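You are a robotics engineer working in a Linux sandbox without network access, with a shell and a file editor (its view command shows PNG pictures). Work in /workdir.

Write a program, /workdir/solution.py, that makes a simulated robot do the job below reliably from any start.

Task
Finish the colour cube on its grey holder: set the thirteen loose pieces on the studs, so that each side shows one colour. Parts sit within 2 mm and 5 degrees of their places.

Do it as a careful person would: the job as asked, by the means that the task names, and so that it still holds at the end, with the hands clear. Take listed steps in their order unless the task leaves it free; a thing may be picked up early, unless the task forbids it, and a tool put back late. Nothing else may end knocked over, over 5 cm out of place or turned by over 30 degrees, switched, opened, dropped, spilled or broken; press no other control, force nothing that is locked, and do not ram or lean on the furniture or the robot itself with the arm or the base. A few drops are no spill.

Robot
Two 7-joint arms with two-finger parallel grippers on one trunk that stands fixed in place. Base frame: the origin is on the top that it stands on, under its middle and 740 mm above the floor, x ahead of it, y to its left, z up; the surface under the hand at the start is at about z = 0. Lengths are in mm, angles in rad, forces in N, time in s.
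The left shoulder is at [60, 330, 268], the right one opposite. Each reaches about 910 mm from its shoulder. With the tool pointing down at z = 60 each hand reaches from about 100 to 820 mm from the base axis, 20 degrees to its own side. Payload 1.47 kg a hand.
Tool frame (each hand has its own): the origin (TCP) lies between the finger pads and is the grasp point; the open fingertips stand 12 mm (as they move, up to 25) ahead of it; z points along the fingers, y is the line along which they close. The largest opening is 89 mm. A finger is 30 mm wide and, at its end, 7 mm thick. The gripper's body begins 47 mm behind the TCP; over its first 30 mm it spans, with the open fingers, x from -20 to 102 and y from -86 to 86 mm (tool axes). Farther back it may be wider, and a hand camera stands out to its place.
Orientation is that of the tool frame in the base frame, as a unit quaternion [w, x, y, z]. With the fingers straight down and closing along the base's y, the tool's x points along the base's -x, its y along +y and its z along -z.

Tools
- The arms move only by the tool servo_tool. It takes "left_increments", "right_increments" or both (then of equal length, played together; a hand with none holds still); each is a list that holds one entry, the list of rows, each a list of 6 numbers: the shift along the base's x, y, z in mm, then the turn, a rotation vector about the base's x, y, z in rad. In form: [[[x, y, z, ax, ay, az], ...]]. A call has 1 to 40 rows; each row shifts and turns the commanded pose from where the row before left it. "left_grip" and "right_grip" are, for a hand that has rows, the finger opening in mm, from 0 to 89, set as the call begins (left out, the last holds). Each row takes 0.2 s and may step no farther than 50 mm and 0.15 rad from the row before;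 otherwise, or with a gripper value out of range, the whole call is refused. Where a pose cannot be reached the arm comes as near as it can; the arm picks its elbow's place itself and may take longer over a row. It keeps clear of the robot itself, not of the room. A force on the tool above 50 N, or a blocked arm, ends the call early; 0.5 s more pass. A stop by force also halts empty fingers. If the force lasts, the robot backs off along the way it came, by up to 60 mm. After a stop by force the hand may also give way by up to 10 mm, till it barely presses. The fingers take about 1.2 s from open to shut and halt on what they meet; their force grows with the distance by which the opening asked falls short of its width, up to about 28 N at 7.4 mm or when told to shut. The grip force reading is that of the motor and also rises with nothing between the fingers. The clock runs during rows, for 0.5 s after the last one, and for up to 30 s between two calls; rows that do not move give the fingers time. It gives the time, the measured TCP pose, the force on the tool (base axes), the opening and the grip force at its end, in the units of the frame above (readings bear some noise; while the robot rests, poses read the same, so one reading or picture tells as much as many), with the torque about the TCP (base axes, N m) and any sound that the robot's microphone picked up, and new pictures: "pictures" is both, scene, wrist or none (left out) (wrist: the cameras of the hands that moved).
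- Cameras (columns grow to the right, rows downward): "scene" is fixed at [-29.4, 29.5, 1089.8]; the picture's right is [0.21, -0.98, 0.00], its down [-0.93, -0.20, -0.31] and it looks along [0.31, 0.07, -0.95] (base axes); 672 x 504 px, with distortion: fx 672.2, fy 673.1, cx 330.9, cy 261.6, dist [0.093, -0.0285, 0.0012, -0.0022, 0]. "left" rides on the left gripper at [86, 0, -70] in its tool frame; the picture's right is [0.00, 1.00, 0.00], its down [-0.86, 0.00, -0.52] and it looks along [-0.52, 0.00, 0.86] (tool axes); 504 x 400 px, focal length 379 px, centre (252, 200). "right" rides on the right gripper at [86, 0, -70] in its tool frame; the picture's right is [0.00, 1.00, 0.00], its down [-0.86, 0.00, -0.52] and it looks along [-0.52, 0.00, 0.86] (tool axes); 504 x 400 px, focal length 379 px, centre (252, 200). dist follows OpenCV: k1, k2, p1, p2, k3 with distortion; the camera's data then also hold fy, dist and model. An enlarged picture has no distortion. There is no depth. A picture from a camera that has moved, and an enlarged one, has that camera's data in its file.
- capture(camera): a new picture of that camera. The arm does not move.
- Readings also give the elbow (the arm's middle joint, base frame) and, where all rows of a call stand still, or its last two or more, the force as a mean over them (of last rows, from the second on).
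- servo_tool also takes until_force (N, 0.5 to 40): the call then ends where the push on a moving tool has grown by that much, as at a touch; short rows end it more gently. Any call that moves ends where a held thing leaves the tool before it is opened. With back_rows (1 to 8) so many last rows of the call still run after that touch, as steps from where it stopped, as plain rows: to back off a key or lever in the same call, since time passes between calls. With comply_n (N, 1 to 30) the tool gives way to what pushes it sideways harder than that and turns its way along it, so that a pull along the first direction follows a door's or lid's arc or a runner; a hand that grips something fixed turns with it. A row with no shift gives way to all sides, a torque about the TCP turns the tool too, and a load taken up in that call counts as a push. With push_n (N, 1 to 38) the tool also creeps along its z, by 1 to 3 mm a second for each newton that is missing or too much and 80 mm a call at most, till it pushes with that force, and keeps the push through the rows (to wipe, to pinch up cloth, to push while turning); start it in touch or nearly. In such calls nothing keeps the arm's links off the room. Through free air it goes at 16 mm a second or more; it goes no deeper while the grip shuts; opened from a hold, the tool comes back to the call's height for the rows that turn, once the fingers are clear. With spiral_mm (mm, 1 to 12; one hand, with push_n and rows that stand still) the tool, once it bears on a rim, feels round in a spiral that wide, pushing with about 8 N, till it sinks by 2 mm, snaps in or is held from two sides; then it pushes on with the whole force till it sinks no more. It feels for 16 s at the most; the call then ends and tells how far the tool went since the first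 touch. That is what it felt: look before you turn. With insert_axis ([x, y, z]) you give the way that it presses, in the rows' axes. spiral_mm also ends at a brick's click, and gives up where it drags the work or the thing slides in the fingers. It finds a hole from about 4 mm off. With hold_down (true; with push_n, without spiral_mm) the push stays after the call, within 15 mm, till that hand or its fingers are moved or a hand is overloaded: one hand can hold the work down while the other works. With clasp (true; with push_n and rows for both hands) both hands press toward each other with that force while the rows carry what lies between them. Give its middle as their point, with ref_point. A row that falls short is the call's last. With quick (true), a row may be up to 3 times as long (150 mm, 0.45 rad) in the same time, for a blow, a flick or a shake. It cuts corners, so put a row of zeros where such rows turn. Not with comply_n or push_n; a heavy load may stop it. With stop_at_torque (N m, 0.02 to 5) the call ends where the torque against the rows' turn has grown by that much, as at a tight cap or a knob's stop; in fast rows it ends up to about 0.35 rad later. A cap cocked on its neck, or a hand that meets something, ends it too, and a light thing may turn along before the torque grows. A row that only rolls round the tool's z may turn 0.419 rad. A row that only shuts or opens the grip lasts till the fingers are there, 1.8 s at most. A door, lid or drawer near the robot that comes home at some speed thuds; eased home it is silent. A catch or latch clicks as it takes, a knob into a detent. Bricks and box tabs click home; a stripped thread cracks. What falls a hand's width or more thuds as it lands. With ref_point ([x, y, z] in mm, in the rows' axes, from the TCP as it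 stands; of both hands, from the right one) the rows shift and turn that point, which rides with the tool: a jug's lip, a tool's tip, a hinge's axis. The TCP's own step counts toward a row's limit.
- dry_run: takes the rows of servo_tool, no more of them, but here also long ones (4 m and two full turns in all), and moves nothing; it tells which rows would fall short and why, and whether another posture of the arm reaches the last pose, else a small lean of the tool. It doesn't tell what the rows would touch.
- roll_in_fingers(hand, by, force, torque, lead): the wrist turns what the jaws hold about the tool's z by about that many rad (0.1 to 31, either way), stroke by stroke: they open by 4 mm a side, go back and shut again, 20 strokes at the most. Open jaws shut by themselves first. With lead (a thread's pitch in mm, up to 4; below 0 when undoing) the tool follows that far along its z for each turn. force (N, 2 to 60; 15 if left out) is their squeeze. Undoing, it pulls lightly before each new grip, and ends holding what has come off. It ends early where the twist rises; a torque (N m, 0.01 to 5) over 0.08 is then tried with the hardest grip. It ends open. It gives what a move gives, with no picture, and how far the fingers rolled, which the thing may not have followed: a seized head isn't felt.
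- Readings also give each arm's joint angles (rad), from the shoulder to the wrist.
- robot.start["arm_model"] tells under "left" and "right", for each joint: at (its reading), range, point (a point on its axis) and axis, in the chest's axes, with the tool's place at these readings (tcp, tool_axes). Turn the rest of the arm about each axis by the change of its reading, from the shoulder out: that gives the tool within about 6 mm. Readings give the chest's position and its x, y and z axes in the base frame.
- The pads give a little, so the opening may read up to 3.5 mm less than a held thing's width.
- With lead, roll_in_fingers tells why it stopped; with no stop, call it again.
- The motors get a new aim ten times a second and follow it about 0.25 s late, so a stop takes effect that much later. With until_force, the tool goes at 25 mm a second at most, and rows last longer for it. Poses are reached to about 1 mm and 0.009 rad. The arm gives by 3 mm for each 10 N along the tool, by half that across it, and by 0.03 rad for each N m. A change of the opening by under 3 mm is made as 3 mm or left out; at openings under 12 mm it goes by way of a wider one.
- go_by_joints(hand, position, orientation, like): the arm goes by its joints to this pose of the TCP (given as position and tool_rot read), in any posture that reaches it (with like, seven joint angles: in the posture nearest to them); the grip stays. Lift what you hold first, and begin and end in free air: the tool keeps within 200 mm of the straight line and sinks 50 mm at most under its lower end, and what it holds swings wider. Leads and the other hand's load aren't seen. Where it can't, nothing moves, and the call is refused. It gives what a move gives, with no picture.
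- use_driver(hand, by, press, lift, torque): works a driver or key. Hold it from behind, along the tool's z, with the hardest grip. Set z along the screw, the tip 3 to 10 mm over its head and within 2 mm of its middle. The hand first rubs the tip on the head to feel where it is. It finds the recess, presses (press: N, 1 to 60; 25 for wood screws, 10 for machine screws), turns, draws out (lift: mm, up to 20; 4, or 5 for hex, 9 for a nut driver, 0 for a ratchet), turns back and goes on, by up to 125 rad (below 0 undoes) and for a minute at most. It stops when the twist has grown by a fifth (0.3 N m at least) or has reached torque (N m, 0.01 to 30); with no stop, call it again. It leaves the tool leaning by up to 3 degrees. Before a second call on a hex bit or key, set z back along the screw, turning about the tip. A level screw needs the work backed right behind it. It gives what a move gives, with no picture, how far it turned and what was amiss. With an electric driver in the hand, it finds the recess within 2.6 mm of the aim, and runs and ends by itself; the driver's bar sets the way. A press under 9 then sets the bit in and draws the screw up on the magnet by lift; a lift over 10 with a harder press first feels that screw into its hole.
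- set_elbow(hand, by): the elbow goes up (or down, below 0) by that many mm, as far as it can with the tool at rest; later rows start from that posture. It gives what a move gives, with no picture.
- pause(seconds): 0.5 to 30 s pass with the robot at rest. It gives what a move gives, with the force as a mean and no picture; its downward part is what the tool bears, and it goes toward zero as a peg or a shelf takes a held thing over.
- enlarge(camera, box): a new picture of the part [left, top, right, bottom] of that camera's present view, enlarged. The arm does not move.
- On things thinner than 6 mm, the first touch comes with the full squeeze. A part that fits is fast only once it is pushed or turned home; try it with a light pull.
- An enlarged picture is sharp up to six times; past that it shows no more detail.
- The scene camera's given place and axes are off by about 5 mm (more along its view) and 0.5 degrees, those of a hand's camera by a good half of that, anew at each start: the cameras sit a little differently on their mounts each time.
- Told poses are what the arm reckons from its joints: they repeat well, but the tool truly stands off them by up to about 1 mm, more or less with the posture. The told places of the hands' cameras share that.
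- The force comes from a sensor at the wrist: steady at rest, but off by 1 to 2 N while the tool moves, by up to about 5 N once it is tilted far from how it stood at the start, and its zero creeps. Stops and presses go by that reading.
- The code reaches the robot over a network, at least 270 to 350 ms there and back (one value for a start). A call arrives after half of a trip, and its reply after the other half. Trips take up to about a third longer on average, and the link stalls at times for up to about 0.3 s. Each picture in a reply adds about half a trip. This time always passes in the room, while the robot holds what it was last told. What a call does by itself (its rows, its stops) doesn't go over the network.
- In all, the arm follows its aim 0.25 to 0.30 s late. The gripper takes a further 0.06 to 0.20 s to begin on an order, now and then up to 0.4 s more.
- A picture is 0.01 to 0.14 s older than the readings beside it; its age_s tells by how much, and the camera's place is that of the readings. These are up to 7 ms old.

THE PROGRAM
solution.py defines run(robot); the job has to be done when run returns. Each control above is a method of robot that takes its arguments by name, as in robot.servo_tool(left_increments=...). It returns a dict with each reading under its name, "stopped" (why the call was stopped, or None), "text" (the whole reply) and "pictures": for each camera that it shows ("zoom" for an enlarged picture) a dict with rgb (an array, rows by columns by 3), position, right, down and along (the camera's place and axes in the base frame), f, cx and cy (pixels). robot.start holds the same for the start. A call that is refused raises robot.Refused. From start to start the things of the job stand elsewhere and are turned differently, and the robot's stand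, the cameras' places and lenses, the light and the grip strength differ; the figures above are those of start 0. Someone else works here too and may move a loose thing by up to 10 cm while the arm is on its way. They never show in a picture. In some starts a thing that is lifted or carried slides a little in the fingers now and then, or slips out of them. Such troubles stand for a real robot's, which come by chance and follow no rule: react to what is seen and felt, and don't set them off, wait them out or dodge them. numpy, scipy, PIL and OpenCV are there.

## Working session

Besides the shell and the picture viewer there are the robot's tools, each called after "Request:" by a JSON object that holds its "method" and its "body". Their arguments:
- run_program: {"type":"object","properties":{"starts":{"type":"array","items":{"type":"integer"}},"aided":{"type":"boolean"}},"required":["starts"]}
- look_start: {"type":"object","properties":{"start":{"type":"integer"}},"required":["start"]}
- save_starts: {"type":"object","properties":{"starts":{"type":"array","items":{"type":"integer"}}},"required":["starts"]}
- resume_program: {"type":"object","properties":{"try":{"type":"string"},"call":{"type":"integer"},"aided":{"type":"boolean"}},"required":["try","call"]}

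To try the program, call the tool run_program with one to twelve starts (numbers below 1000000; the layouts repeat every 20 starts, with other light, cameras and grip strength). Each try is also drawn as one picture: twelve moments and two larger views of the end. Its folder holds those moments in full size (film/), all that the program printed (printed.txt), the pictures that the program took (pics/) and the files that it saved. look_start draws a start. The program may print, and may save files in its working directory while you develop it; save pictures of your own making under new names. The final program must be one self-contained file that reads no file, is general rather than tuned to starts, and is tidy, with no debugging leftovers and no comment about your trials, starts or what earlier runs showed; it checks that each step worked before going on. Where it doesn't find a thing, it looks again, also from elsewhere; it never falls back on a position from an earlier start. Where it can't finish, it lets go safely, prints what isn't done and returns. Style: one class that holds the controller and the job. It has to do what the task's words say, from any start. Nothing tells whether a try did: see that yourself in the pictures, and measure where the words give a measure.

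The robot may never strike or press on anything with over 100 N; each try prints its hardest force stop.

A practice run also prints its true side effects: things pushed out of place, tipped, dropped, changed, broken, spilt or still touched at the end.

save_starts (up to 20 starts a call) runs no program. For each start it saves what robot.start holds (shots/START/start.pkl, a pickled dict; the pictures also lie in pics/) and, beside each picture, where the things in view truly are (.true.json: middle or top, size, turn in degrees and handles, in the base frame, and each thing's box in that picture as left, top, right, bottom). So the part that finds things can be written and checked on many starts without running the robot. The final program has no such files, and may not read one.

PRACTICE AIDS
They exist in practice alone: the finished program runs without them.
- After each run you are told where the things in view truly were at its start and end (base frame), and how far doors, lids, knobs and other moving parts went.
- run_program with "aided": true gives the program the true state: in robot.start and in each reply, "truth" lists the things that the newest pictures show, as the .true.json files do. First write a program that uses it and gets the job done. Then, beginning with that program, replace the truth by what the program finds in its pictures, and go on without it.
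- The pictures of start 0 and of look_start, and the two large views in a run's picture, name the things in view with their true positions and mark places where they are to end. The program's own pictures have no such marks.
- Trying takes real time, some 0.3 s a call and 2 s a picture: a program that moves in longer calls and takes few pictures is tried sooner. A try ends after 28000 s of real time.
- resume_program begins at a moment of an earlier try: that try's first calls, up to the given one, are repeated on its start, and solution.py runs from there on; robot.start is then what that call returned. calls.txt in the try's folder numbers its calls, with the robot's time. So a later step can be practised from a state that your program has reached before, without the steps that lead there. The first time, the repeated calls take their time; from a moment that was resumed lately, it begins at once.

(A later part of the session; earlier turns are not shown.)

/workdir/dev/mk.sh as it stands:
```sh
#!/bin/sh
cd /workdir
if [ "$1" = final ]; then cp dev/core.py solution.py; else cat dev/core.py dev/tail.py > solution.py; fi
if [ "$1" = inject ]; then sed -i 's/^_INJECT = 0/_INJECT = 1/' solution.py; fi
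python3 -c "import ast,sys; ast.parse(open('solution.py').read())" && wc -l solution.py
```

```bash
cd /workdir && sed -n 480,900p dev/core.py
```

```text
    def shoulder(self, hand):
        return np.array(self.robot.start["arm_model"][hand]["point"][0], float)

    def wrist_offset(self, hand, pose):
        return pose[:3] - WRIST * tool_axes(pose)[:, 2] - self.shoulder(hand)

    def twist(self, hand, pose):
        """The turn of the wrist; 0 with the camera on the far side from the shoulder."""
        return wrap(pose[3] - heading(self.wrist_offset(hand, pose)) - np.pi)

    def with_twist(self, hand, pose, twist):
        return np.r_[pose[:3], heading(self.wrist_offset(hand, pose)) + np.pi + twist, pose[4]]

    def strain(self, hand, pose):
        """How awkward a pose is for an arm: 0 where it is easy, over 1 where it is hardly possible."""
        reach = np.linalg.norm(self.wrist_offset(hand, pose)[:2])
        return max(0.0, (280 - reach) / 85, (reach - 520) / 200, (abs(self.twist(hand, pose)) - MAX_TWIST) / 0.6 + 1)

    def waypoints(self, hand, path, step, swing):
        """Poses along a path, from the present one on, turning the way that keeps the wrist off its stop."""
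        path = [self.with_twist(hand, pose, self.twist(hand, pose)) for pose in [self.pose(hand), *path]]
        poses = path[:1]
        for start, end in zip(path, path[1:]):
            change = end - start
            count = int(max(np.linalg.norm(change[:3]) / step, np.abs(change[3:]).sum() / swing)) + 1
            poses += list(np.linspace(start, end, count + 1)[1:])
        return poses

    def rows(self, hand, path, step, swing):
        frames = [self.aim[hand]] + [(pose[:3], tool_axes(pose)) for pose in self.waypoints(hand, path, step, swing)[1:]]
        return [[*(end[0] - start[0]).tolist(), *turn_between(start[1], end[1]).tolist()]
                for start, end in zip(frames, frames[1:])]

    def joints(self, hand, angles):
        """For these joint angles, a point on each joint's axis and then the TCP; and the joints' and the tool's axes."""
        model = self.robot.start["arm_model"][hand]
        points = np.array([*model["point"], model["tcp"]], float) + self.robot.start["chest position"]
        axes = unit(np.array([*model["axis"], *model["tool_axes"]], float))
        for k in reversed(range(7)):
            joint = turn(*axes[k] * (angles[k] - model["at"][k]))
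            points[k:], axes[k:] = points[k] + (points[k:] - points[k]) @ joint.T, axes[k:] @ joint.T
        return points, axes

    def forecast(self, hand, path):
        """The joint angles through which an arm follows a path."""
        postures = [np.array(self.state[f"{hand}_joint angles"])]
        for pose in self.waypoints(hand, path, 35, 0.14)[1:]:
            points, axes = self.joints(hand, postures[-1])
            jacobian = np.c_[np.cross(axes[:7], points[7] - points[:7]), 200 * axes[:7]].T
            error = np.r_[pose[:3] - points[7], 200 * turn_between(axes[7:].T, tool_axes(pose))]
            postures.append(postures[-1] + np.linalg.lstsq(jacobian, error, rcond=1e-2)[0])
        return postures

    def overhang(self, hand, postures):
        """How far the elbow, whose housing juts out to the left, goes beyond the table that was seen to be free."""
        reaches = []
        for angles in postures:
            points, axes = self.joints(hand, angles)
            reaches.append(points[3, 1] + 150 * axes[3, 1] + 50 * np.linalg.norm(axes[3, ::2]))
        wall = MAP[0, self.free[0].sum(0) > 10, 1].max(initial=self.shoulder("left")[1])
        return max(0.0, max(reaches) - max(wall - 30, reaches[0] + 3))

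    def reachable(self, hand, path):
        postures = np.array(self.forecast(hand, path))
        low, high = np.array(self.robot.start["arm_model"][hand]["range"]).T
        room = np.minimum(postures - low, high - postures)
        if (room < np.minimum(0.08, room[0] - 0.01)).any() or self.overhang(hand, postures):
            return False
        rows = self.rows(hand, path, 150, 0.8)
        return "fall short" not in self.robot.dry_run(**{f"{hand}_increments": [rows[:40]]})["text"]

    def move(self, hand, path, grip=None, step=35, force=None):
        """Follows a path, with `force` only until a touch. Tells whether it came to the end."""
        rows = self.rows(hand, path, step, 0.14)
        options = {f"{hand}_grip": grip, "until_force": force}
        options = {name: value for name, value in options.items() if value is not None}
        for first in range(0, len(rows), 40):
            self.state = self.robot.servo_tool(**{f"{hand}_increments": [rows[first:first + 40]]}, **options)
            if self.state["stopped"]:
                break
        return self.arrived(hand, path[-1])

    def arrived(self, hand, goal):
        there = not self.state["stopped"] and np.linalg.norm(self.tool(hand)[0] - goal[:3]) < 4
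        self.aim[hand] = (goal[:3].copy(), tool_axes(goal)) if there else self.tool(hand)
        return there

    def grip(self, hand, opening):
        self.state = self.robot.servo_tool(**{f"{hand}_increments": [[[0] * 6] * 4], f"{hand}_grip": opening})

    def elbow_offset(self, hand, pose, elbow):
        """How far the elbow stands to the left of the line from shoulder to wrist."""
        return (elbow - self.shoulder(hand)) @ unit(np.cross(UP, self.wrist_offset(hand, pose)))

    def posture(self, hand, pose, offset):
        """Joint angles that reach a pose with the elbow up, at that offset."""
        def misfit(angles):
            points, axes = self.joints(hand, angles)
            return np.r_[points[7] - pose[:3], 200 * turn_between(axes[7:].T, tool_axes(pose)),
                         0.2 * (self.elbow_offset(hand, pose, points[3]) - offset), 5 * angles[2]]

        side = -np.sign(self.shoulder(hand)[1])
        guess = [side * heading(self.wrist_offset(hand, pose)), 0, 0, 2, 0, 1, -side * self.twist(hand, pose)]
        return least_squares(misfit, guess).x

    def swing(self, hand, goal, slack=0):
        """Goes by the joints to a pose high above the table, into the most upright posture that spares the wall."""
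        if self.pose(hand)[2] < SWING_HEIGHT - 5 and not self.move(hand, [at_height(self.pose(hand), SWING_HEIGHT)]):
            self.move(hand, [at_height(shifted(self.pose(hand), [100, 0, 0]), SWING_HEIGHT)])
        x, y, z, w = Rotation.from_matrix(tool_axes(goal)).as_quat().tolist()
        postures = [self.posture(hand, goal, offset) for offset in (0, -50, -95)]
        risks = [self.overhang(hand, np.linspace(self.state[f"{hand}_joint angles"], end, 12)) for end in postures]
        for best in np.argsort(risks, kind="stable")[:2]:
            if risks[best] <= slack:
                with suppress(self.robot.Refused):
                    self.state = self.robot.go_by_joints(hand=hand, position=goal[:3].tolist(),
                                                         orientation=[w, x, y, z], like=postures[best].tolist())
                    return self.arrived(hand, goal)
        return False

    def route(self, hand, goal, hold):
        """A straight way to a pose, each stretch high enough to clear all below; with a piece at `hold`, no higher."""
        room, ladder = self.room_map(), np.arange(TRAVEL_HEIGHT if hold is None else CARRY_HEIGHT, SWING_HEIGHT, 10)
        poses = self.waypoints(hand, [at_height(goal, self.pose(hand)[2])], 30, 0.27)
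        heights = [next((z for z in ladder if self.clearance(hand, at_height(pose, z), room, hold=hold) > 12), SWING_HEIGHT)
                   for pose in poses]
        return [*map(at_height, poses, maximum_filter1d(heights, 3)), goal]

    def travel(self, hand, goal, grip=None, then=(), hold=None):
        """Goes to a pose over everything on the table, provided that the poses `then` can be reached from it."""
        self.use(hand)
        path = self.route(hand, goal, hold)
        astray = hold is None and abs(self.elbow_offset(hand, self.pose(hand), self.state[f"{hand}_elbow"])) > 110
        if astray or not self.reachable(hand, [*path, *then]):
            path = [goal]
            slack = 0 if hold is None else 25
            if not (self.swing(hand, at_height(goal, SWING_HEIGHT), slack) and self.reachable(hand, [*path, *then])):
                return False
        return self.move(hand, path, grip, 40 if hold is None else 32)

    def park(self, hand):
        rest = np.r_[self.shoulder(hand)[:2] + [300, 0], 360, np.pi, 0]
        aside = np.r_[self.shoulder(hand)[:2] * [1, 0.6] + [400, 0], 360, np.pi, 0]
        if not (self.swing(hand, rest) or self.swing(hand, aside, 45) and self.swing(hand, rest, 45)):
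            raise RuntimeError(f"the {hand} arm does not reach its rest")

    def use(self, hand):
        """Gives one arm the room to work."""
        if self.active not in (None, hand):
            self.park(self.active)
        self.active = hand

    # Cameras

    def nominal_lens(self, hand):
        picture = self.robot.start["pictures"][hand]
        position, axes = self.tool(hand)
        return SimpleNamespace(eye=(picture["position"] - position) @ axes,
                               axes=axes.T @ np.array([picture["right"], picture["down"], picture["along"]]).T,
                               f=picture["f"], centre=np.array([picture["cx"], picture["cy"]]) - 0.5,
                               size=np.array(picture["rgb"].shape[1::-1]))

    def camera(self, hand, position, axes):
        """A hand's camera for a given place and axes of its tool."""
        lens = self.lens[hand]
        return SimpleNamespace(eye=position + axes @ lens.eye, axes=axes @ lens.axes,
                               f=lens.f, centre=lens.centre, size=lens.size)

    def picture(self, hand, point=None, extent=0.0):
        """A new view; with a point, enlarged to `extent` mm round it."""
        view = self.camera(hand, *self.tool(hand))
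        if point is None:
            picture = self.robot.capture(camera=hand)["pictures"][hand]
        else:
            size = view.size * np.clip(extent * pixels_per_mm(view, point) / view.size[1], 1 / 6, 0.9)
            corner = np.clip(project(view, point) - size / 2, 0, view.size - size)
            picture = self.robot.enlarge(camera=hand, box=np.r_[corner, corner + size].astype(int).tolist())
            picture = picture["pictures"]["zoom"]
        view.rgb = picture["rgb"].astype(np.float32)
        view.smooth = cv2.GaussianBlur(view.rgb, (0, 0), 0.8)
        view.f, view.centre = picture["f"], np.array([picture["cx"], picture["cy"]]) - 0.5
        view.size = np.array(view.rgb.shape[1::-1])
        return view

    def fingers(self, hand):
        return hand_boxes(*self.tool(hand), self.opening(hand))[:6]

    def cube_boxes(self, hand, without=None):
        """The holder, the pieces on it and their bare studs."""
        origin, axes = self.cube[hand]
        boxes = [(origin, axes, np.array([HOLDER, HOLDER, DECK]))]
        for x, y, layer in set(self.built) - {without}:
            centre = cell_centre(origin, axes, (x, y, layer))
            boxes.append((centre, axes, HALF + 0.4))
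            if layer < 2 and (x, y, layer + 1) not in [*self.built, without]:
                boxes.append((centre + HALF[2] * UP, axes, np.array([4.5, 4.5, STUD])))
        return boxes

    def on_holder(self, hand, centre):
        """Whether a piece that lay on the table here would have to overlap the holder or its ears."""
        origin, axes = self.cube[hand]
        boxes = [(origin, axes, np.array(half)) for half in ([HOLDER, HOLDER, 99], [HALF[0], EAR, 99])]
        return box_distance(centre[None], boxes)[0] < 7

    def overview(self, hand):
        """A view, what hides parts of it, and where it shows no wood. Notes the room above the wood as free."""
        view, screens = self.picture(hand), self.fingers(hand) + (self.cube_boxes(hand) if hand in self.cube else [])
        thing = off_table(view)
        for free, points in zip(self.free, (MAP, MAP + 30 * UP)):
            free |= visible(view, points, screens) & (sample(thing, project(view, points)) < 0.2)
        return view, screens, thing

    def palette(self):
        """The colours of the four sides, of the top, and of a blank face."""
        return np.array([np.median(seen, 0) if seen else np.zeros(3) for seen in self.colours + [[]]])

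    # The cube

    def find_cube(self):
        """The rough place and axes of the holder."""
        for hand, x, y in (("right", 400, -30), ("left", 400, 150), ("right", 400, -200), ("right", 520, -30)):
            self.use(hand)
            if not self.swing(hand, np.array([x, y, 400, np.pi, 0])):
                continue
            view, screens, _ = self.overview(hand)

            def model(origin, axes):
                deck = body_edges(view.eye, origin + DECK / 2 * UP, axes, half=np.array([HOLDER, HOLDER, DECK / 2]))
                return np.concatenate([cube_edges(view, GIVEN, screens, origin, axes), deck, deck, deck])

            yaws = [turn(z=yaw) for yaw in np.radians(np.arange(-45, 45, 3))]
            matches = [search(view, model, point - DECK * UP, yaws, grid(24, 1.5), 0.9)
                       for point in islands(view, screens, DECK, 50, (85, 100))[:3]]
            if matches:
                _, origin, axes = max(matches, key=lambda match: match[0])
                support, origin, axes = refine(view, model, origin, axes, np.array([5, 5, 0.1, 1e-3, 1e-3, 0.1]))
                if support > 0.35:
                    return origin, axes
        raise RuntimeError("the holder was not found")

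    def calibrate(self, hand, origin, axes):
        """Looks at the cube from all sides, to learn both its place and how the camera sits on this hand."""
        self.cube[hand] = origin, axes
        centre = origin + 50 * UP
        poses = [(side, self.side_pose(hand, side, 135, 60)) for side in range(4)]
        poses += [(side, self.side_pose(hand, side, 260, 100)) for side in (1, 3)]
        nominal, sightings = self.lens[hand], []
        for side, pose in sorted(poses, key=lambda item: (item[1][2], self.twist(hand, item[1]))):
            if not self.travel(hand, pose):
                continue
            view, screens = self.picture(hand, centre, 125), self.fingers(hand)

            def model(place, attitude):
                return cube_edges(view, GIVEN, screens, place, attitude)

            _, place, attitude = search(view, model, self.cube[hand][0], [self.cube[hand][1]], grid(11, 1.0), 0.7)
            support, place, attitude = refine(view, model, place, attitude, np.array([4, 4, 4, 0.005, 0.005, 0.05]))
            if support < 0.4:
                continue
            edges = model(place, attitude)
            found, normal, good = find_edges(view, edges, 0.8)
            sightings.append((self.tool(hand), view, (edges[good, 0] - place) @ attitude, found[good], normal[good]))
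            self.adjust(hand, nominal, origin, axes, sightings)
            for cell in GIVEN:
                if side in stickers_of(cell) and pose[2] < 200:
                    colour = face_colour(view, cell_centre(place, attitude, cell), attitude, side, screens)
                    self.colours[side] += [] if colour is None else [colour]
        if len(sightings) < 4:
            raise RuntimeError(f"the {hand} camera does not make out the cube")

    def adjust(self, hand, nominal, origin, axes, sightings):
        """Fits the camera's mount and the cube's place to all sightings; each may be off a little by itself."""
        def unpack(x):
            lens = SimpleNamespace(**{**vars(nominal), "eye": nominal.eye + 3 * x[:3],
                                      "axes": turn(*0.006 * x[3:6]) @ nominal.axes})
            return lens, origin + [10 * x[6], 10 * x[7], 0], turn(z=0.05 * x[8]) @ axes

        def misfit(x):
            lens, place, attitude = unpack(x)
            errors = [x]
            for ((position, tool), view, local, found, normal), slack in zip(sightings, x[9:].reshape(-1, 3)):
                camera = SimpleNamespace(eye=position + tool @ lens.eye + 0.3 * slack, axes=tool @ lens.axes,
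                                         f=view.f, centre=view.centre)
                error = ((project(camera, local @ attitude.T + place) - found) * normal).sum(1)
                errors.append(tempered(error / 0.7))
            return np.concatenate(errors)

        lens, place, attitude = unpack(least_squares(misfit, np.zeros(9 + 3 * len(sightings))).x)
        self.lens[hand], self.cube[hand] = lens, (place, attitude)

    # The loose pieces

    def wanted(self):
        return [cell for cell in ORDER if cell not in self.built]

    def add_piece(self, centre, axes, perched=False):
        self.pieces.append(SimpleNamespace(centre=centre, axes=axes, perched=perched, trust=0, colours=[],
                                           wish=np.ones(5) * (not perched), tipped_cost=1 if self.lost else 8,
                                           cell=None, attitude=np.eye(3), studded=False))
        return self.pieces[-1]

    def add_perched(self, centre, axes, trust):
        """Notes a piece that doesn't lie flat on the table. One that is tilted down there is taken to rest on its stud."""
        rivals = [piece for piece in self.pieces if np.linalg.norm(piece.centre - centre) < 20]
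        if all(piece.trust <= trust for piece in rivals):
            for piece in rivals:
                self.forget(piece)
            axes = axes @ nearest_cube_turn(axes.T) @ turn(x=np.pi * (centre[2] < 23))
            self.add_piece(centre, axes, perched=True).trust = trust

    def forget(self, piece):
        self.pieces = [other for other in self.pieces if other is not piece]

    def expect_near(self, point, spread):
        """Notes that a piece is missing and probably lies about here."""
        near = np.exp(-0.5 * (apart(MAP[COARSE], point) / spread) ** 2)
        wide = np.exp(-0.5 * (apart(MAP[COARSE], point) / 300) ** 2)
        self.chance += 0.8 * near / near.sum() + 0.2 * wide / wide.sum()
        for viewpoint in self.viewpoints:
            viewpoint.novelty = 1.0

    def examine(self, hand, centre):
        """Takes a close look at the piece near `centre` and notes what it shows. Gives the piece, or None."""
        view, screens = self.picture(hand, centre, 66), self.fingers(hand) + self.cube_boxes(hand)
        support, score, centre, axes = fit_loose_piece(view, centre, screens)
        if self.lost and 0.15 < support < 0.75:
            tilted = fit_loose_piece(view, centre, screens, (0.3, 0.52, 0.72))
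            if tilted[0] > 0.9:
                self.add_perched(*tilted[2:], trust=2)
                return None
        if score < 0.2 or support < 0.6 or self.on_holder(hand, centre):
            if self.lost:
                self.note_perched(hand, view)
            return None
        self.pieces = [other for other in self.pieces if not (other.perched and apart(other.centre, centre) < 12)]
        piece = min(self.pieces, key=lambda other: apart(other.centre, centre), default=None)
        if piece is not None and apart(piece.centre, centre) < 20:
            axes = axes @ nearest_cube_turn(axes.T @ piece.axes)
            if apart(piece.centre, centre) > 12 or np.linalg.norm(turn_between(piece.axes, axes)) > 0.2:
                self.forget(piece)
                piece = None
        else:
            piece = None
        if piece is None:
            piece = self.add_piece(centre, axes)
        piece.centre, piece.axes, piece.trust = centre, axes, min(piece.trust + support, 2)
        self.free |= apart(MAP, centre) < 30
        for face, quality in enumerate(face_quality(view, centre, axes)):
            colour = face_colour(view, centre, axes, face, screens) if quality > 0.2 else None
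            if colour is not None:
                piece.colours.append((face, colour, quality))
                if face == TOP and np.linalg.norm(colour) > 0.4 and len(self.colours[TOP]) < 9:
                    self.colours[TOP].append(colour)
        return piece

    def observe(self, hand):
        """Takes in the table from where the hand is: bare wood, pieces gone, new pieces and unread faces."""
        view, screens, thing = self.overview(hand)
        self.chance[self.covered(view, screens)] *= 0.15
        for piece in self.pieces:
            points = piece.centre + grid(8, 4)
            if visible(view, points, screens).all() and sample(thing, project(view, points)).mean() < 0.15:
                piece.trust = 0
            elif self.shows(view, piece.centre, screens):
                quality = face_quality(view, piece.centre, piece.axes)
                if piece.cell is None and quality @ piece.wish > 0.15 and self.examine(hand, piece.centre) is None:
                    piece.trust -= 0.8
                piece.wish *= 1 - 0.8 * quality
            if piece.trust <= 0:
                self.forget(piece)
                self.expect_near(piece.centre, 100)
        for point in islands(view, screens, HALF[2], 13, (24, 34)):
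            known = any(apart(point, piece.centre) < 22 for piece in self.pieces)
            if not known and self.shows(view, point, screens) and not self.on_holder(hand, point):
                support, score, centre, _ = fit_loose_piece(view, point, screens)
                piece = self.examine(hand, centre) if score > 0.17 and support > (0.15 if self.lost else 0.3) else None
                if piece is not None:
                    piece.wish *= 1 - 0.8 * face_quality(view, piece.centre, piece.axes)
        self.identify()

    @staticmethod
    def shows(view, centre, screens):
        """Whether a whole piece at `centre` is in plain view, and from steeply enough above."""
        inside = visible(view, centre + grid(9, 9, np.eye(3)), screens, 9 * pixels_per_mm(view, centre))
        return unit(view.eye - centre)[2] > 0.55 and inside.all()

    @staticmethod
    def covered(view, screens):
        points = MAP[COARSE] + HALF[2] * UP
        return visible(view, points, screens, 30) & (unit(view.eye - points)[..., 2] > 0.6)

    def identify(self):
        """Matches the pieces to the open cells. A piece keeps cell None unless every other reading is clearly worse."""
        cells, palette = self.wanted(), self.palette()
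        layout_costs = []
        for piece in self.pieces:
            piece.cell = None
            costs, weights = np.zeros((5, 6)), np.zeros((5, 1))
            for face, colour, quality in piece.colours:
                costs[face] += quality * colour_costs(colour, palette)
                weights[face] += quality
            costs = (costs - costs.min(1, keepdims=True)) / np.maximum(weights, 1)
            layout_costs.append([costs[range(5), labels].sum(1) + piece.tipped_cost * (attitudes[:, 2, 2] < 1)
                                 for attitudes, labels in map(self.layouts.get, cells)])
        if not (self.pieces and cells):
            return
        table = np.array([[costs.min() for costs in row] for row in layout_costs])
        match = linear_sum_assignment(table)
        for row, column in zip(*match):
            piece, cell, costs = self.pieces[row], cells[column], layout_costs[row][column]
            piece.attitude, piece.studded = self.layouts[cell][0][costs.argmin()], cell[2] == 1
            without = table.copy()
            without[row, column] = np.sort(costs)[1]
            margin = without[linear_sum_assignment(without)].sum() - table[match].sum()
            if costs.min() < 8 and margin > 5 and not piece.perched:
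                piece.cell = cell

    def piece_for(self, cell):
        return next((piece for piece in self.pieces if piece.cell == cell), None)
```

```bash
cd /workdir && sed -n 900,1330p dev/core.py
```

```text
    def plan_viewpoints(self):
        """Poses from which a hand can look down on the table round the cube, and what each of them covers."""
        for hand in HANDS:
            origin = self.cube[hand][0]
            for offset, yaw in itertools.product(grid(480, 80), np.arange(8) * QUARTER / 2):
                pose = np.r_[(origin + offset)[:2], SURVEY_HEIGHT, yaw, 0]
                own_side = pose[1] * np.sign(self.shoulder(hand)[1]) > -100
                if own_side and offset[0] < 250 and abs(offset[1]) < 450 and pose[0] > 170 and self.strain(hand, pose) < 0.5:
                    view = self.camera(hand, pose[:3], tool_axes(pose))
                    screens = hand_boxes(pose[:3], tool_axes(pose), WIDE)[:6] + [(origin + 50 * UP, np.eye(3), np.full(3, 42))]
                    self.viewpoints.append(SimpleNamespace(hand=hand, pose=pose, view=view, novelty=1.0,
                                                           covers=self.covered(view, screens)))

    def worth(self, viewpoint):
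        """What a look from here promises, for the way that it takes."""
        worth = self.chance[viewpoint.covers].sum() * (1.0 if len(self.pieces) < len(self.wanted()) else 0.03)
        for piece in self.pieces:
            nearest = np.unravel_index(apart(MAP[COARSE], piece.centre).argmin(), self.chance.shape)
            if piece.cell is None and viewpoint.covers[nearest]:
                worth += 0.3 * face_quality(viewpoint.view, piece.centre, piece.axes) @ piece.wish
        effort = 1 + 0.4 * (viewpoint.hand != self.active) + apart(viewpoint.pose, self.pose(viewpoint.hand)) / 1500
        return viewpoint.novelty * worth / effort

    def survey(self):
        """Looks round until every open cell has its piece, or no view promises anything more."""
        self.identify()
        for _ in range(20):
            if all(map(self.piece_for, self.wanted())) or any(piece.perched for piece in self.pieces):
                return
            best = max(self.viewpoints, key=self.worth)
            if self.worth(best) < 0.01:
                return
            self.use(best.hand)
            if self.swing(best.hand, best.pose):
                if self.opening(best.hand) < WIDE - 5:
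                    self.grip(best.hand, WIDE)
                self.observe(best.hand)
            best.novelty = 0.0

    # Handling

    def room_map(self):
        """For each map point, how far it lies outside (or, below 0, inside) whatever is not known as bare table."""
        taken = cv2.morphologyEx((~self.free.all(0)).astype(np.uint8), cv2.MORPH_OPEN, np.ones((7, 7), np.uint8))
        outside, inside = (cv2.distanceTransform(mask, cv2.DIST_L2, 3) for mask in (1 - taken, taken))
        return (outside - inside) * MAP_STEP

    def clearance(self, hand, pose, room, piece=None, hold=None):
        """The least gap between the hand, with what it has at `hold`, and anything but this piece."""
        tool = tool_axes(pose)
        load = [] if hold is None else [(pose[:3] + tool @ hold, tool, HALF)]
        points = box_points(hand_boxes(pose[:3], tool, READY) + load)
        gap = (sample(room, (points - MAP[0, 0])[:, 1::-1] / MAP_STEP) + 0.4 * points[:, 2]).min()
        others = [(other.centre, other.axes, HALF + [0, 0, 4]) for other in self.pieces if other is not piece]
        for box in self.cube_boxes(hand) + others:
            near = np.abs(points - box[0]).max(1) < np.linalg.norm(box[2]) + 15
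            gap = box_distance(points[near], [box]).min(initial=gap)
        return min(gap, points[:, 2].min(), 15)

    @staticmethod
    def holding_pose(centre, yaw, lean, hold):
        """The pose in which a piece that sits at `hold` in the tool's frame is at `centre`."""
        pose = np.r_[centre, yaw, lean]
        return shifted(pose, -tool_axes(pose) @ hold)

    def setting_grasps(self, hand, piece, axes):
        """The grasps by the rim in which a hand can set an upright piece on its stud."""
        cell = piece.cell
        for face in stickers_of(cell) if cell[2] == 1 else range(4):
            inward = 0 if cell[0] and cell[1] else -4 * FACES[face] @ cell
            hold = np.array([inward, 0, TIP - GRIP_DEPTH + HALF[2]])
            pose = self.holding_pose(piece.centre, heading(-axes @ FACES[face]), 0, hold)
            goal = self.over_seat(hand, cell, face, hold)
            if self.strain(hand, goal) < 1:
                cost = (0.9 * self.finger_meets_neighbour(cell, face) + 0.4 * (face not in stickers_of(cell))
                        + 2 * self.strain(hand, goal) + 0.15 * abs(self.twist(hand, goal) - self.twist(hand, pose)))
                yield SimpleNamespace(cost=cost, hand=hand, pose=pose, hold=hold, face=face, leans=None, skew=0)

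    def moving_grasps(self, hand, piece, axes):
        """The grasps in which a hand can lay a piece down elsewhere; best are those that roll it toward upright."""
        top = axes[:, 2]
        for face, leans, (rank, hold), skew in itertools.product(range(6), LEANS, enumerate(HOLDS), (0, -0.3, 0.3)):
            normal = axes @ FACES[face]
            across = np.cross(normal, UP)
            roll = QUARTER * round((leans[1] - leans[0]) / QUARTER)
            gain = (turn(*across * roll) @ top - top)[2]
            useful = gain > 0.5 and hold[0] <= 0 if roll else not (piece.studded and abs(across @ top) > 0.6)
            if useful and abs(normal[2]) < 0.72 and np.abs(unit(across) @ axes).max() > 0.85:
                cost = 20 - 10 * gain + abs(leans[0]) - 3 * abs(leans[1] - leans[0]) + 0.5 * rank + 3 * abs(skew)
                pose = self.holding_pose(piece.centre, heading(-normal) + skew, leans[0], hold)
                yield SimpleNamespace(cost=cost, hand=hand, pose=pose, hold=hold, face=face, leans=leans, skew=skew)

    def ways(self, piece):
        """Grasps that have room, best first: those that set the piece on its stud, then those that lay it down better."""
        axes = piece.axes @ piece.attitude
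        room, grasps, ways = self.room_map(), [], {}
        for hand in HANDS:
            grasps += self.moving_grasps(hand, piece, axes)
            if piece.cell is not None and axes[2, 2] > 0.9:
                grasps += self.setting_grasps(hand, piece, axes)
        for way in grasps:
            way.key, way.strain = (piece.cell, way.hand, way.face, way.leans), self.strain(way.hand, way.pose)
            own, other = (apart(way.pose, self.shoulder(way.hand) * [1, side, 1]) for side in (1, -1))
            way.cost += (2 * way.strain + own / 500 + max(0, 200 - other) / 25 + 0.5 * (way.hand != self.active)
                         + 3 * self.tried[way.key])
        for way in sorted(grasps, key=lambda way: way.cost):
            if way.strain < 1 and way.key not in ways and len(ways) < 16:
                gap = self.clearance(way.hand, way.pose, room, piece)
                if gap > 1.5:
                    way.cost += 4 / gap
                    ways[way.key] = way
        return sorted(ways.values(), key=lambda way: way.cost)

    def over_seat(self, hand, cell, face, hold):
        """The pose in which a piece hangs over its cell, clear of all studs, with this face toward the camera."""
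        origin, axes = self.cube[hand]
        centre = cell_centre(origin, axes, cell) + axes @ [2 * cell[0], 2 * cell[1], PITCH + STUD + 5]
        return self.holding_pose(centre, heading(-axes @ FACES[face]), 0, hold)

    def finger_meets_neighbour(self, cell, face):
        across = FACES[(face + 1) % 4].astype(int)
        return tuple(cell + across) in self.built or tuple(cell - across) in self.built

    def pick(self, piece, way):
        """Takes a piece. Gives None where the arm can't get there, else whether the piece is in the hand."""
        hand, pose = way.hand, way.pose
        back = -45 * tool_axes(pose)[:, 2]
        if not self.travel(hand, shifted(pose, back), READY, then=[pose]):
            return None
        cell, centre, axes = piece.cell, piece.centre, piece.axes
        if not piece.perched and self.examine(hand, centre) is not piece:
            self.forget(piece)
            self.expect_near(centre, 100)
            return False
        self.identify()
        if piece.cell != cell:
            return False
        pose = self.holding_pose(piece.centre, pose[3] + turn_between(axes, piece.axes)[2], pose[4], way.hold)
        if self.move(hand, [shifted(pose, back / 2)]) and self.move(hand, [pose], step=5, force=5):
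            self.grip(hand, SQUEEZE)
            if self.holds(hand):
                self.forget(piece)
                self.grasp = way
                return True
            self.grip(hand, READY)
        self.move(hand, [shifted(pose, back)])
        if piece.perched:
            self.forget(piece)
        return False

    def holds(self, hand):
        return 21 < self.opening(hand) < 27

    def lose(self, hand):
        """Notes that the piece has left the hand about here."""
        self.lost = True
        self.expect_near(self.tool(hand)[0], 70)
        self.move(hand, [at_height(self.pose(hand), max(TRAVEL_HEIGHT, self.pose(hand)[2]))])

    def laying_poses(self, way):
        """Poses in which the piece in the hand touches down on a free part of the table, handiest first."""
        hand, (taken, laid) = way.hand, way.leans or (0, 0)
        room, origin = self.room_map(), self.cube[hand][0]
        spots = MAP[COARSE].reshape(-1, 3) + HALF[2] * (np.cos(laid - taken) + abs(np.sin(laid - taken))) * UP
        free = np.min([room[COARSE].ravel(), apart(spots, origin) - 75,
                       *(apart(spots, piece.centre) - 17 for piece in self.pieces)], 0)
        handy = origin + [0, 170 * np.sign(self.shoulder(hand)[1]), 0]
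        for spot in spots[np.argsort(apart(spots, handy) / 6 - np.minimum(free, 70))[:30]]:
            for twist in (0, 0.7, -0.7, 1.4, -1.4, 2.1, -2.1):
                pose = self.holding_pose(spot, heading(spot - self.shoulder(hand)) + np.pi + twist, laid, way.hold)
                if self.strain(hand, pose) < 0.8 and self.clearance(hand, pose, room) > 2:
                    yield pose

    def set_down(self, way):
        """Lays the piece in the hand on the table, or back where it was. Tells whether it stayed in the hand so long."""
        hand = way.hand
        for pose in [*itertools.islice(self.laying_poses(way), 12), way.pose]:
            if self.holds(hand) and self.travel(hand, shifted(pose, 20 * UP), then=[pose], hold=way.hold):
                self.move(hand, [shifted(pose, -6 * UP)], step=1.5, force=3)
                if self.holds(hand):
                    spot = self.tool(hand)[0] + tool_axes(pose) @ way.hold
                    self.grip(hand, READY)
                    self.move(hand, [shifted(self.pose(hand), -45 * tool_axes(pose)[:, 2])], step=10)
                    if self.examine(hand, np.r_[spot[:2], HALF[2]]) is None:
                        self.expect_near(spot, 30)
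                    return True
        if self.holds(hand):
            raise RuntimeError("the arm finds no way to lay its piece down")
        return False

    def look_in_hand(self, hand, cell, face, hold, tilt):
        """Where the piece sits in the tool's frame and how far it is tipped there, given where it was last.

        Gives None where it isn't made out or doesn't show the colours that it should.
        """
        position, tool = self.tool(hand)
        view, screens, palette = self.picture(hand, position + tool @ hold, 46), self.fingers(hand), self.palette()

        def model(centre, axes):
            return clear_edges(view, sticker_edges(view.eye, centre, axes, stickers_of(cell), palette), screens)

        upright = tool @ np.array([FACES[face], np.cross(-UP, FACES[face]), -UP])
        for tilts, shifts in (([tilt], grid(5, 0.5, tool.T[2:])), (np.arange(-6, 7) / 20, grid(7, 0.5, tool.T[::2]))):
            attitudes = [turn(*tool[:, 1] * angle) @ upright for angle in tilts]
            _, centre, axes = search(view, model, position + tool @ hold, attitudes, shifts, 0.4)
            support, centre, axes = refine(view, model, centre, axes, np.array([1, 0.7, 1.5, 0.01, 0.03, 0.01]), tool)
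            if support > 0.75 and self.colours_match(view, centre, axes, cell, screens):
                return (centre - position) @ tool, turn_between(upright, axes) @ tool[:, 1]
        return None

    def colours_match(self, view, centre, axes, cell, screens):
        """Whether no side sticker in view has clearly another colour than the piece for this cell should show."""
        quality = face_quality(view, centre, axes)
        for face in set(stickers_of(cell)) - {TOP}:
            colour = face_colour(view, centre, axes, face, screens) if quality[face] > 0.3 else None
            if colour is not None:
                costs = colour_costs(colour, self.palette()[:BLANK])
                if costs[face] > costs.min() + 4:
                    return False
        return True

    def lower(self, cell, way, hold, tilt):
        """Brings the piece down onto its stud from above, looking at it on the way. Tells whether it may be let go."""
        hand, (origin, axes) = way.hand, self.cube[way.hand]
        seat, yaw = cell_centre(origin, axes, cell), heading(-axes @ FACES[way.face])
        aside, ready = 2.0 * axes @ [cell[0], cell[1], 0], seat + (STUD + 3) * UP

        def go(centre, **options):
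            return self.move(hand, [self.holding_pose(centre, yaw, -tilt * (abs(tilt) > 0.075), hold)], **options)

        if not (go(seat + aside + (PITCH + 5) * UP, step=10) and go(ready + aside, step=3, force=3)):
            return False
        go(ready, step=1)
        grasp = self.look_in_hand(hand, cell, way.face, hold, tilt) if self.holds(hand) else None
        if grasp is None or abs(grasp[0][0] - hold[0]) > 1.2 or abs(grasp[1] - tilt) > 0.08:
            return False
        position, tool = self.tool(hand)
        error = (ready - position - tool @ hold) * [1, 1, 0]
        if np.linalg.norm(error) > 1:
            self.move(hand, [shifted(self.pose(hand), 0.5 * error)])
        self.move(hand, [shifted(self.pose(hand), -(STUD + 4) * UP)], step=1, force=3)
        position, tool = self.tool(hand)
        short, depth = (position + tool @ grasp[0] - seat)[2], TIP + HALF[2] - grasp[0][2]
        return self.holds(hand) and short < (max(depth, STUD) + 2 if self.finger_meets_neighbour(cell, way.face) else STUD - 0.5)

    def place(self, cell, way):
        """Carries the piece in the hand to its cell and lets it go on the stud. Tells whether it got so far."""
        hand, above = way.hand, self.over_seat(way.hand, cell, way.face, way.hold)
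        if not self.travel(hand, above, then=[shifted(above, -40 * UP)], hold=way.hold):
            return False
        grasp = way.hold, 0.0
        for _ in range(3):
            grasp = self.look_in_hand(hand, cell, way.face, *grasp) if self.holds(hand) else None
            if grasp is None or np.abs(grasp[0] - way.hold).max() > 4.5 or abs(grasp[1]) > 0.15:
                return False
            if self.lower(cell, way, *grasp):
                self.grip(hand, LET_GO)
                self.move(hand, [shifted(self.pose(hand), 15 * UP)], step=5)
                return True
            self.move(hand, [at_height(self.pose(hand), above[2])], step=5)
        return False

    def locate_cube(self, hand, view):
        """The cube's place and axes as this view shows them."""
        def model(origin, axes):
            return cube_edges(view, self.built, self.fingers(hand), origin, axes)

        support, *found = refine(view, model, *self.cube[hand], np.array([1.5, 1.5, 0.7, 0.002, 0.002, 0.01]))
        return found if support > 0.4 else self.cube[hand]

    def seated(self, hand, view, cube, cell):
        """Whether a view shows the piece of this cell in its place, with the right colours outward."""
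        seat, palette = cell_centre(*cube, cell), self.palette()
        screens = self.fingers(hand) + self.cube_boxes(hand, cell)

        def model(centre, axes):
            return clear_edges(view, sticker_edges(view.eye, centre, axes, stickers_of(cell), palette), screens)

        support, centre, axes = refine(view, model, seat, cube[1], np.array([1, 1, 0.7, 0.02, 0.02, 0.05]))
        return (support > 0.7 and np.linalg.norm(centre - seat) < 2 and np.linalg.norm(turn_between(cube[1], axes)) < 0.085
                and self.colours_match(view, centre, axes, cell, screens))

    def check(self, hand, cell):
        """Looks at a cell from outside and tells whether its piece is home."""
        origin, axes = self.cube[hand]
        seat = cell_centre(origin, axes, cell)
        pose = np.r_[seat[:2], TRAVEL_HEIGHT, heading(-axes @ cell) if any(cell[:2]) else self.pose(hand)[3], 0]
        pose = self.with_twist(hand, pose, np.clip(self.twist(hand, pose), 0.3 - MAX_TWIST, MAX_TWIST - 0.3))
        pose = shifted(pose, 40 * tool_axes(pose)[:, 0])
        self.move(hand, [at_height(self.pose(hand), TRAVEL_HEIGHT)], WIDE)
        self.travel(hand, pose)
        view = self.picture(hand, seat, 90)
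        return self.seated(hand, view, self.locate_cube(hand, view), cell)

    def side_pose(self, hand, side, height, back):
        """A pose from which the camera looks down at one side of the cube."""
        origin, axes = self.cube[hand]
        out = axes @ FACES[side]
        return np.r_[(origin + back * out)[:2], height, heading(-out), 0]

    def inspect(self, cells, height=165):
        """Looks at the cube from all sides. Notes pieces that lie on it, and gives those of the cells that are right."""
        right = set()
        for side in range(4):
            poses = {hand: self.side_pose(hand, side, height, 80) for hand in HANDS}
            for hand in sorted(HANDS, key=lambda hand: self.strain(hand, poses[hand]) + 0.7 * (hand != self.active)):
                if self.strain(hand, poses[hand]) < 1 and self.travel(hand, poses[hand], WIDE):
                    view = self.picture(hand, self.cube[hand][0] + 55 * UP, 170)
                    cube = self.locate_cube(hand, view)
                    right.update(cell for cell in cells if (side in stickers_of(cell) or not any(cell[:2]))
                                 and self.seated(hand, view, cube, cell))
                    self.note_perched(hand, view, right)
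                    break
        return right

    def note_perched(self, hand, view, seated=()):
        """Finds by their stickers the loose pieces that lie on the cube or its holder."""
        origin, axes = self.cube[hand]
        screens, bearers = self.fingers(hand), self.cube_boxes(hand)
        known = [(cell_centre(origin, axes, cell), axes, HALF) for cell in [*self.built, *seated]]
        self.pieces = [piece for piece in self.pieces if box_distance(piece.centre[None], known)[0] > 0]
        known += [(piece.centre, piece.axes, HALF) for piece in self.pieces if not piece.perched]

        def model(centre, attitude):
            edges = [body_edges(view.eye, centre, attitude, ANY_CONTRAST),
                     sticker_edges(view.eye, centre, attitude, [TOP])]
            return clear_edges(view, np.concatenate(edges), screens)

        for sticker, attitudes in sticker_poses(view):
            if blocked(view.eye, sticker[None], known, 1.01)[0] or box_distance(sticker[None], bearers)[0] > 45:
                continue
            fits = [refine(view, model, sticker - HALF[2] * attitude[:, 2], attitude, np.repeat([3, 0.12], 3))
                    for attitude in attitudes]
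            support, centre, attitude = max(fits, key=lambda fit: fit[0])
            colour = face_colour(view, centre, attitude, TOP, screens)
            coloured = colour is not None and colour_costs(colour, self.palette()).argmin() != BLANK
            borne = centre[2] > HALF[2] + 1.5 and box_distance(centre[None], bearers)[0] < 23
            if support > 0.7 and coloured and borne and box_distance(centre[None], bearers + known)[0] > 2:
                self.add_perched(centre, attitude, support)

    def handle(self, piece):
        """Sets a piece on its stud or, where that can't be done from where it lies, lays it down better.

        Tells whether there was any way to get at it.
        """
        cell = piece.cell
        for way in self.ways(piece)[:12]:
            self.tried[way.key] += 1
            taken = self.pick(piece, way)
            if taken and way.leans is None and self.place(cell, way):
                if self.check(way.hand, cell):
                    self.built.append(cell)
                else:
                    self.lose(way.hand)
            elif taken and not (self.holds(way.hand) and self.set_down(way)):
                self.lose(way.hand)
            if taken is not None:
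                return True
        return False

    def advance(self, cell):
        """Takes one step toward filling a cell."""
        self.survey()
        if self.lost and sum(not piece.perched for piece in self.pieces) < len(self.wanted()):
            self.built += self.inspect([cell])
            self.identify()
            if cell in self.built:
                return
        perched = [piece for piece in self.pieces if piece.perched]
        piece = perched[0] if perched else self.piece_for(cell) or self.piece_for(None)
        if piece is None:
            self.lost = True
            self.expect_near(self.cube[self.active][0], 250)
        elif not self.handle(piece):
            near = min(self.pieces, key=lambda other: apart(other.centre, piece.centre) + 99 * (other is piece))
            near.cell = None
            if near is piece or apart(near.centre, piece.centre) > 55 or not self.handle(near):
                self.forget(piece)
                self.expect_near(piece.centre, 30)

    def prepare(self):
        """Learns where the side wall and the cube are, and how the cameras sit."""
        self.move("left", [np.r_[self.pose("left")[:3], QUARTER, 0]])
        self.overview("left")
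        for hand in HANDS:
            self.park(hand)
        origin, axes = self.find_cube()
        self.free |= apart(MAP, origin) < 120
        for hand in reversed(HANDS):
            self.calibrate(hand, origin, axes)
        area = (apart(MAP[COARSE], origin) < 450) & (np.abs(MAP[COARSE][..., 0] - origin[0]) < 220)
        self.chance = len(ORDER) * area / area.sum()
        self.plan_viewpoints()

    def build(self):
        """Fills the cells from the bottom up, and once more those that the last look round doesn't bear out."""
        self.prepare()
        for _ in range(2):
            for x, y, layer in self.wanted():
                for _ in range(12):
                    if (x, y, layer) not in self.built and (x, y, layer - 1) in self.built:
                        self.advance((x, y, layer))
            placed = [cell for cell in ORDER if cell in self.built]
            right = self.inspect(placed)
            right |= {cell for cell in placed if cell not in right and self.check(self.active, cell)}
            self.built = GIVEN + list(right)
            if not self.wanted():
                return
            self.lost = True

    def withdraw(self):
        """Lays down what a hand still holds and takes the hands clear."""
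        if self.grasp is not None and self.holds(self.grasp.hand):
            with suppress(RuntimeError, self.robot.Refused):
                self.set_down(self.grasp)
        if self.active is not None:
            with suppress(RuntimeError, self.robot.Refused):
                self.park(self.active)

    def run(self):
        try:
            self.build()
        except (RuntimeError, self.robot.Refused) as error:
            print(f"Stopped early: {error}.")
        self.withdraw()
        print(f"Not done: the cells (x, y, layer) {self.wanted()}." if self.wanted() else "The cube is finished.")


def run(robot):
    CubeBuilder(robot).run()
```

```bash
cd /workdir && cp dev/core.py dev/core_v4.py && sh dev/mk.sh inject && ls runs | tail -5
```

```text
1424 solution.py
014_start13
014_start16
014_start17
014_start8
014_start9
```

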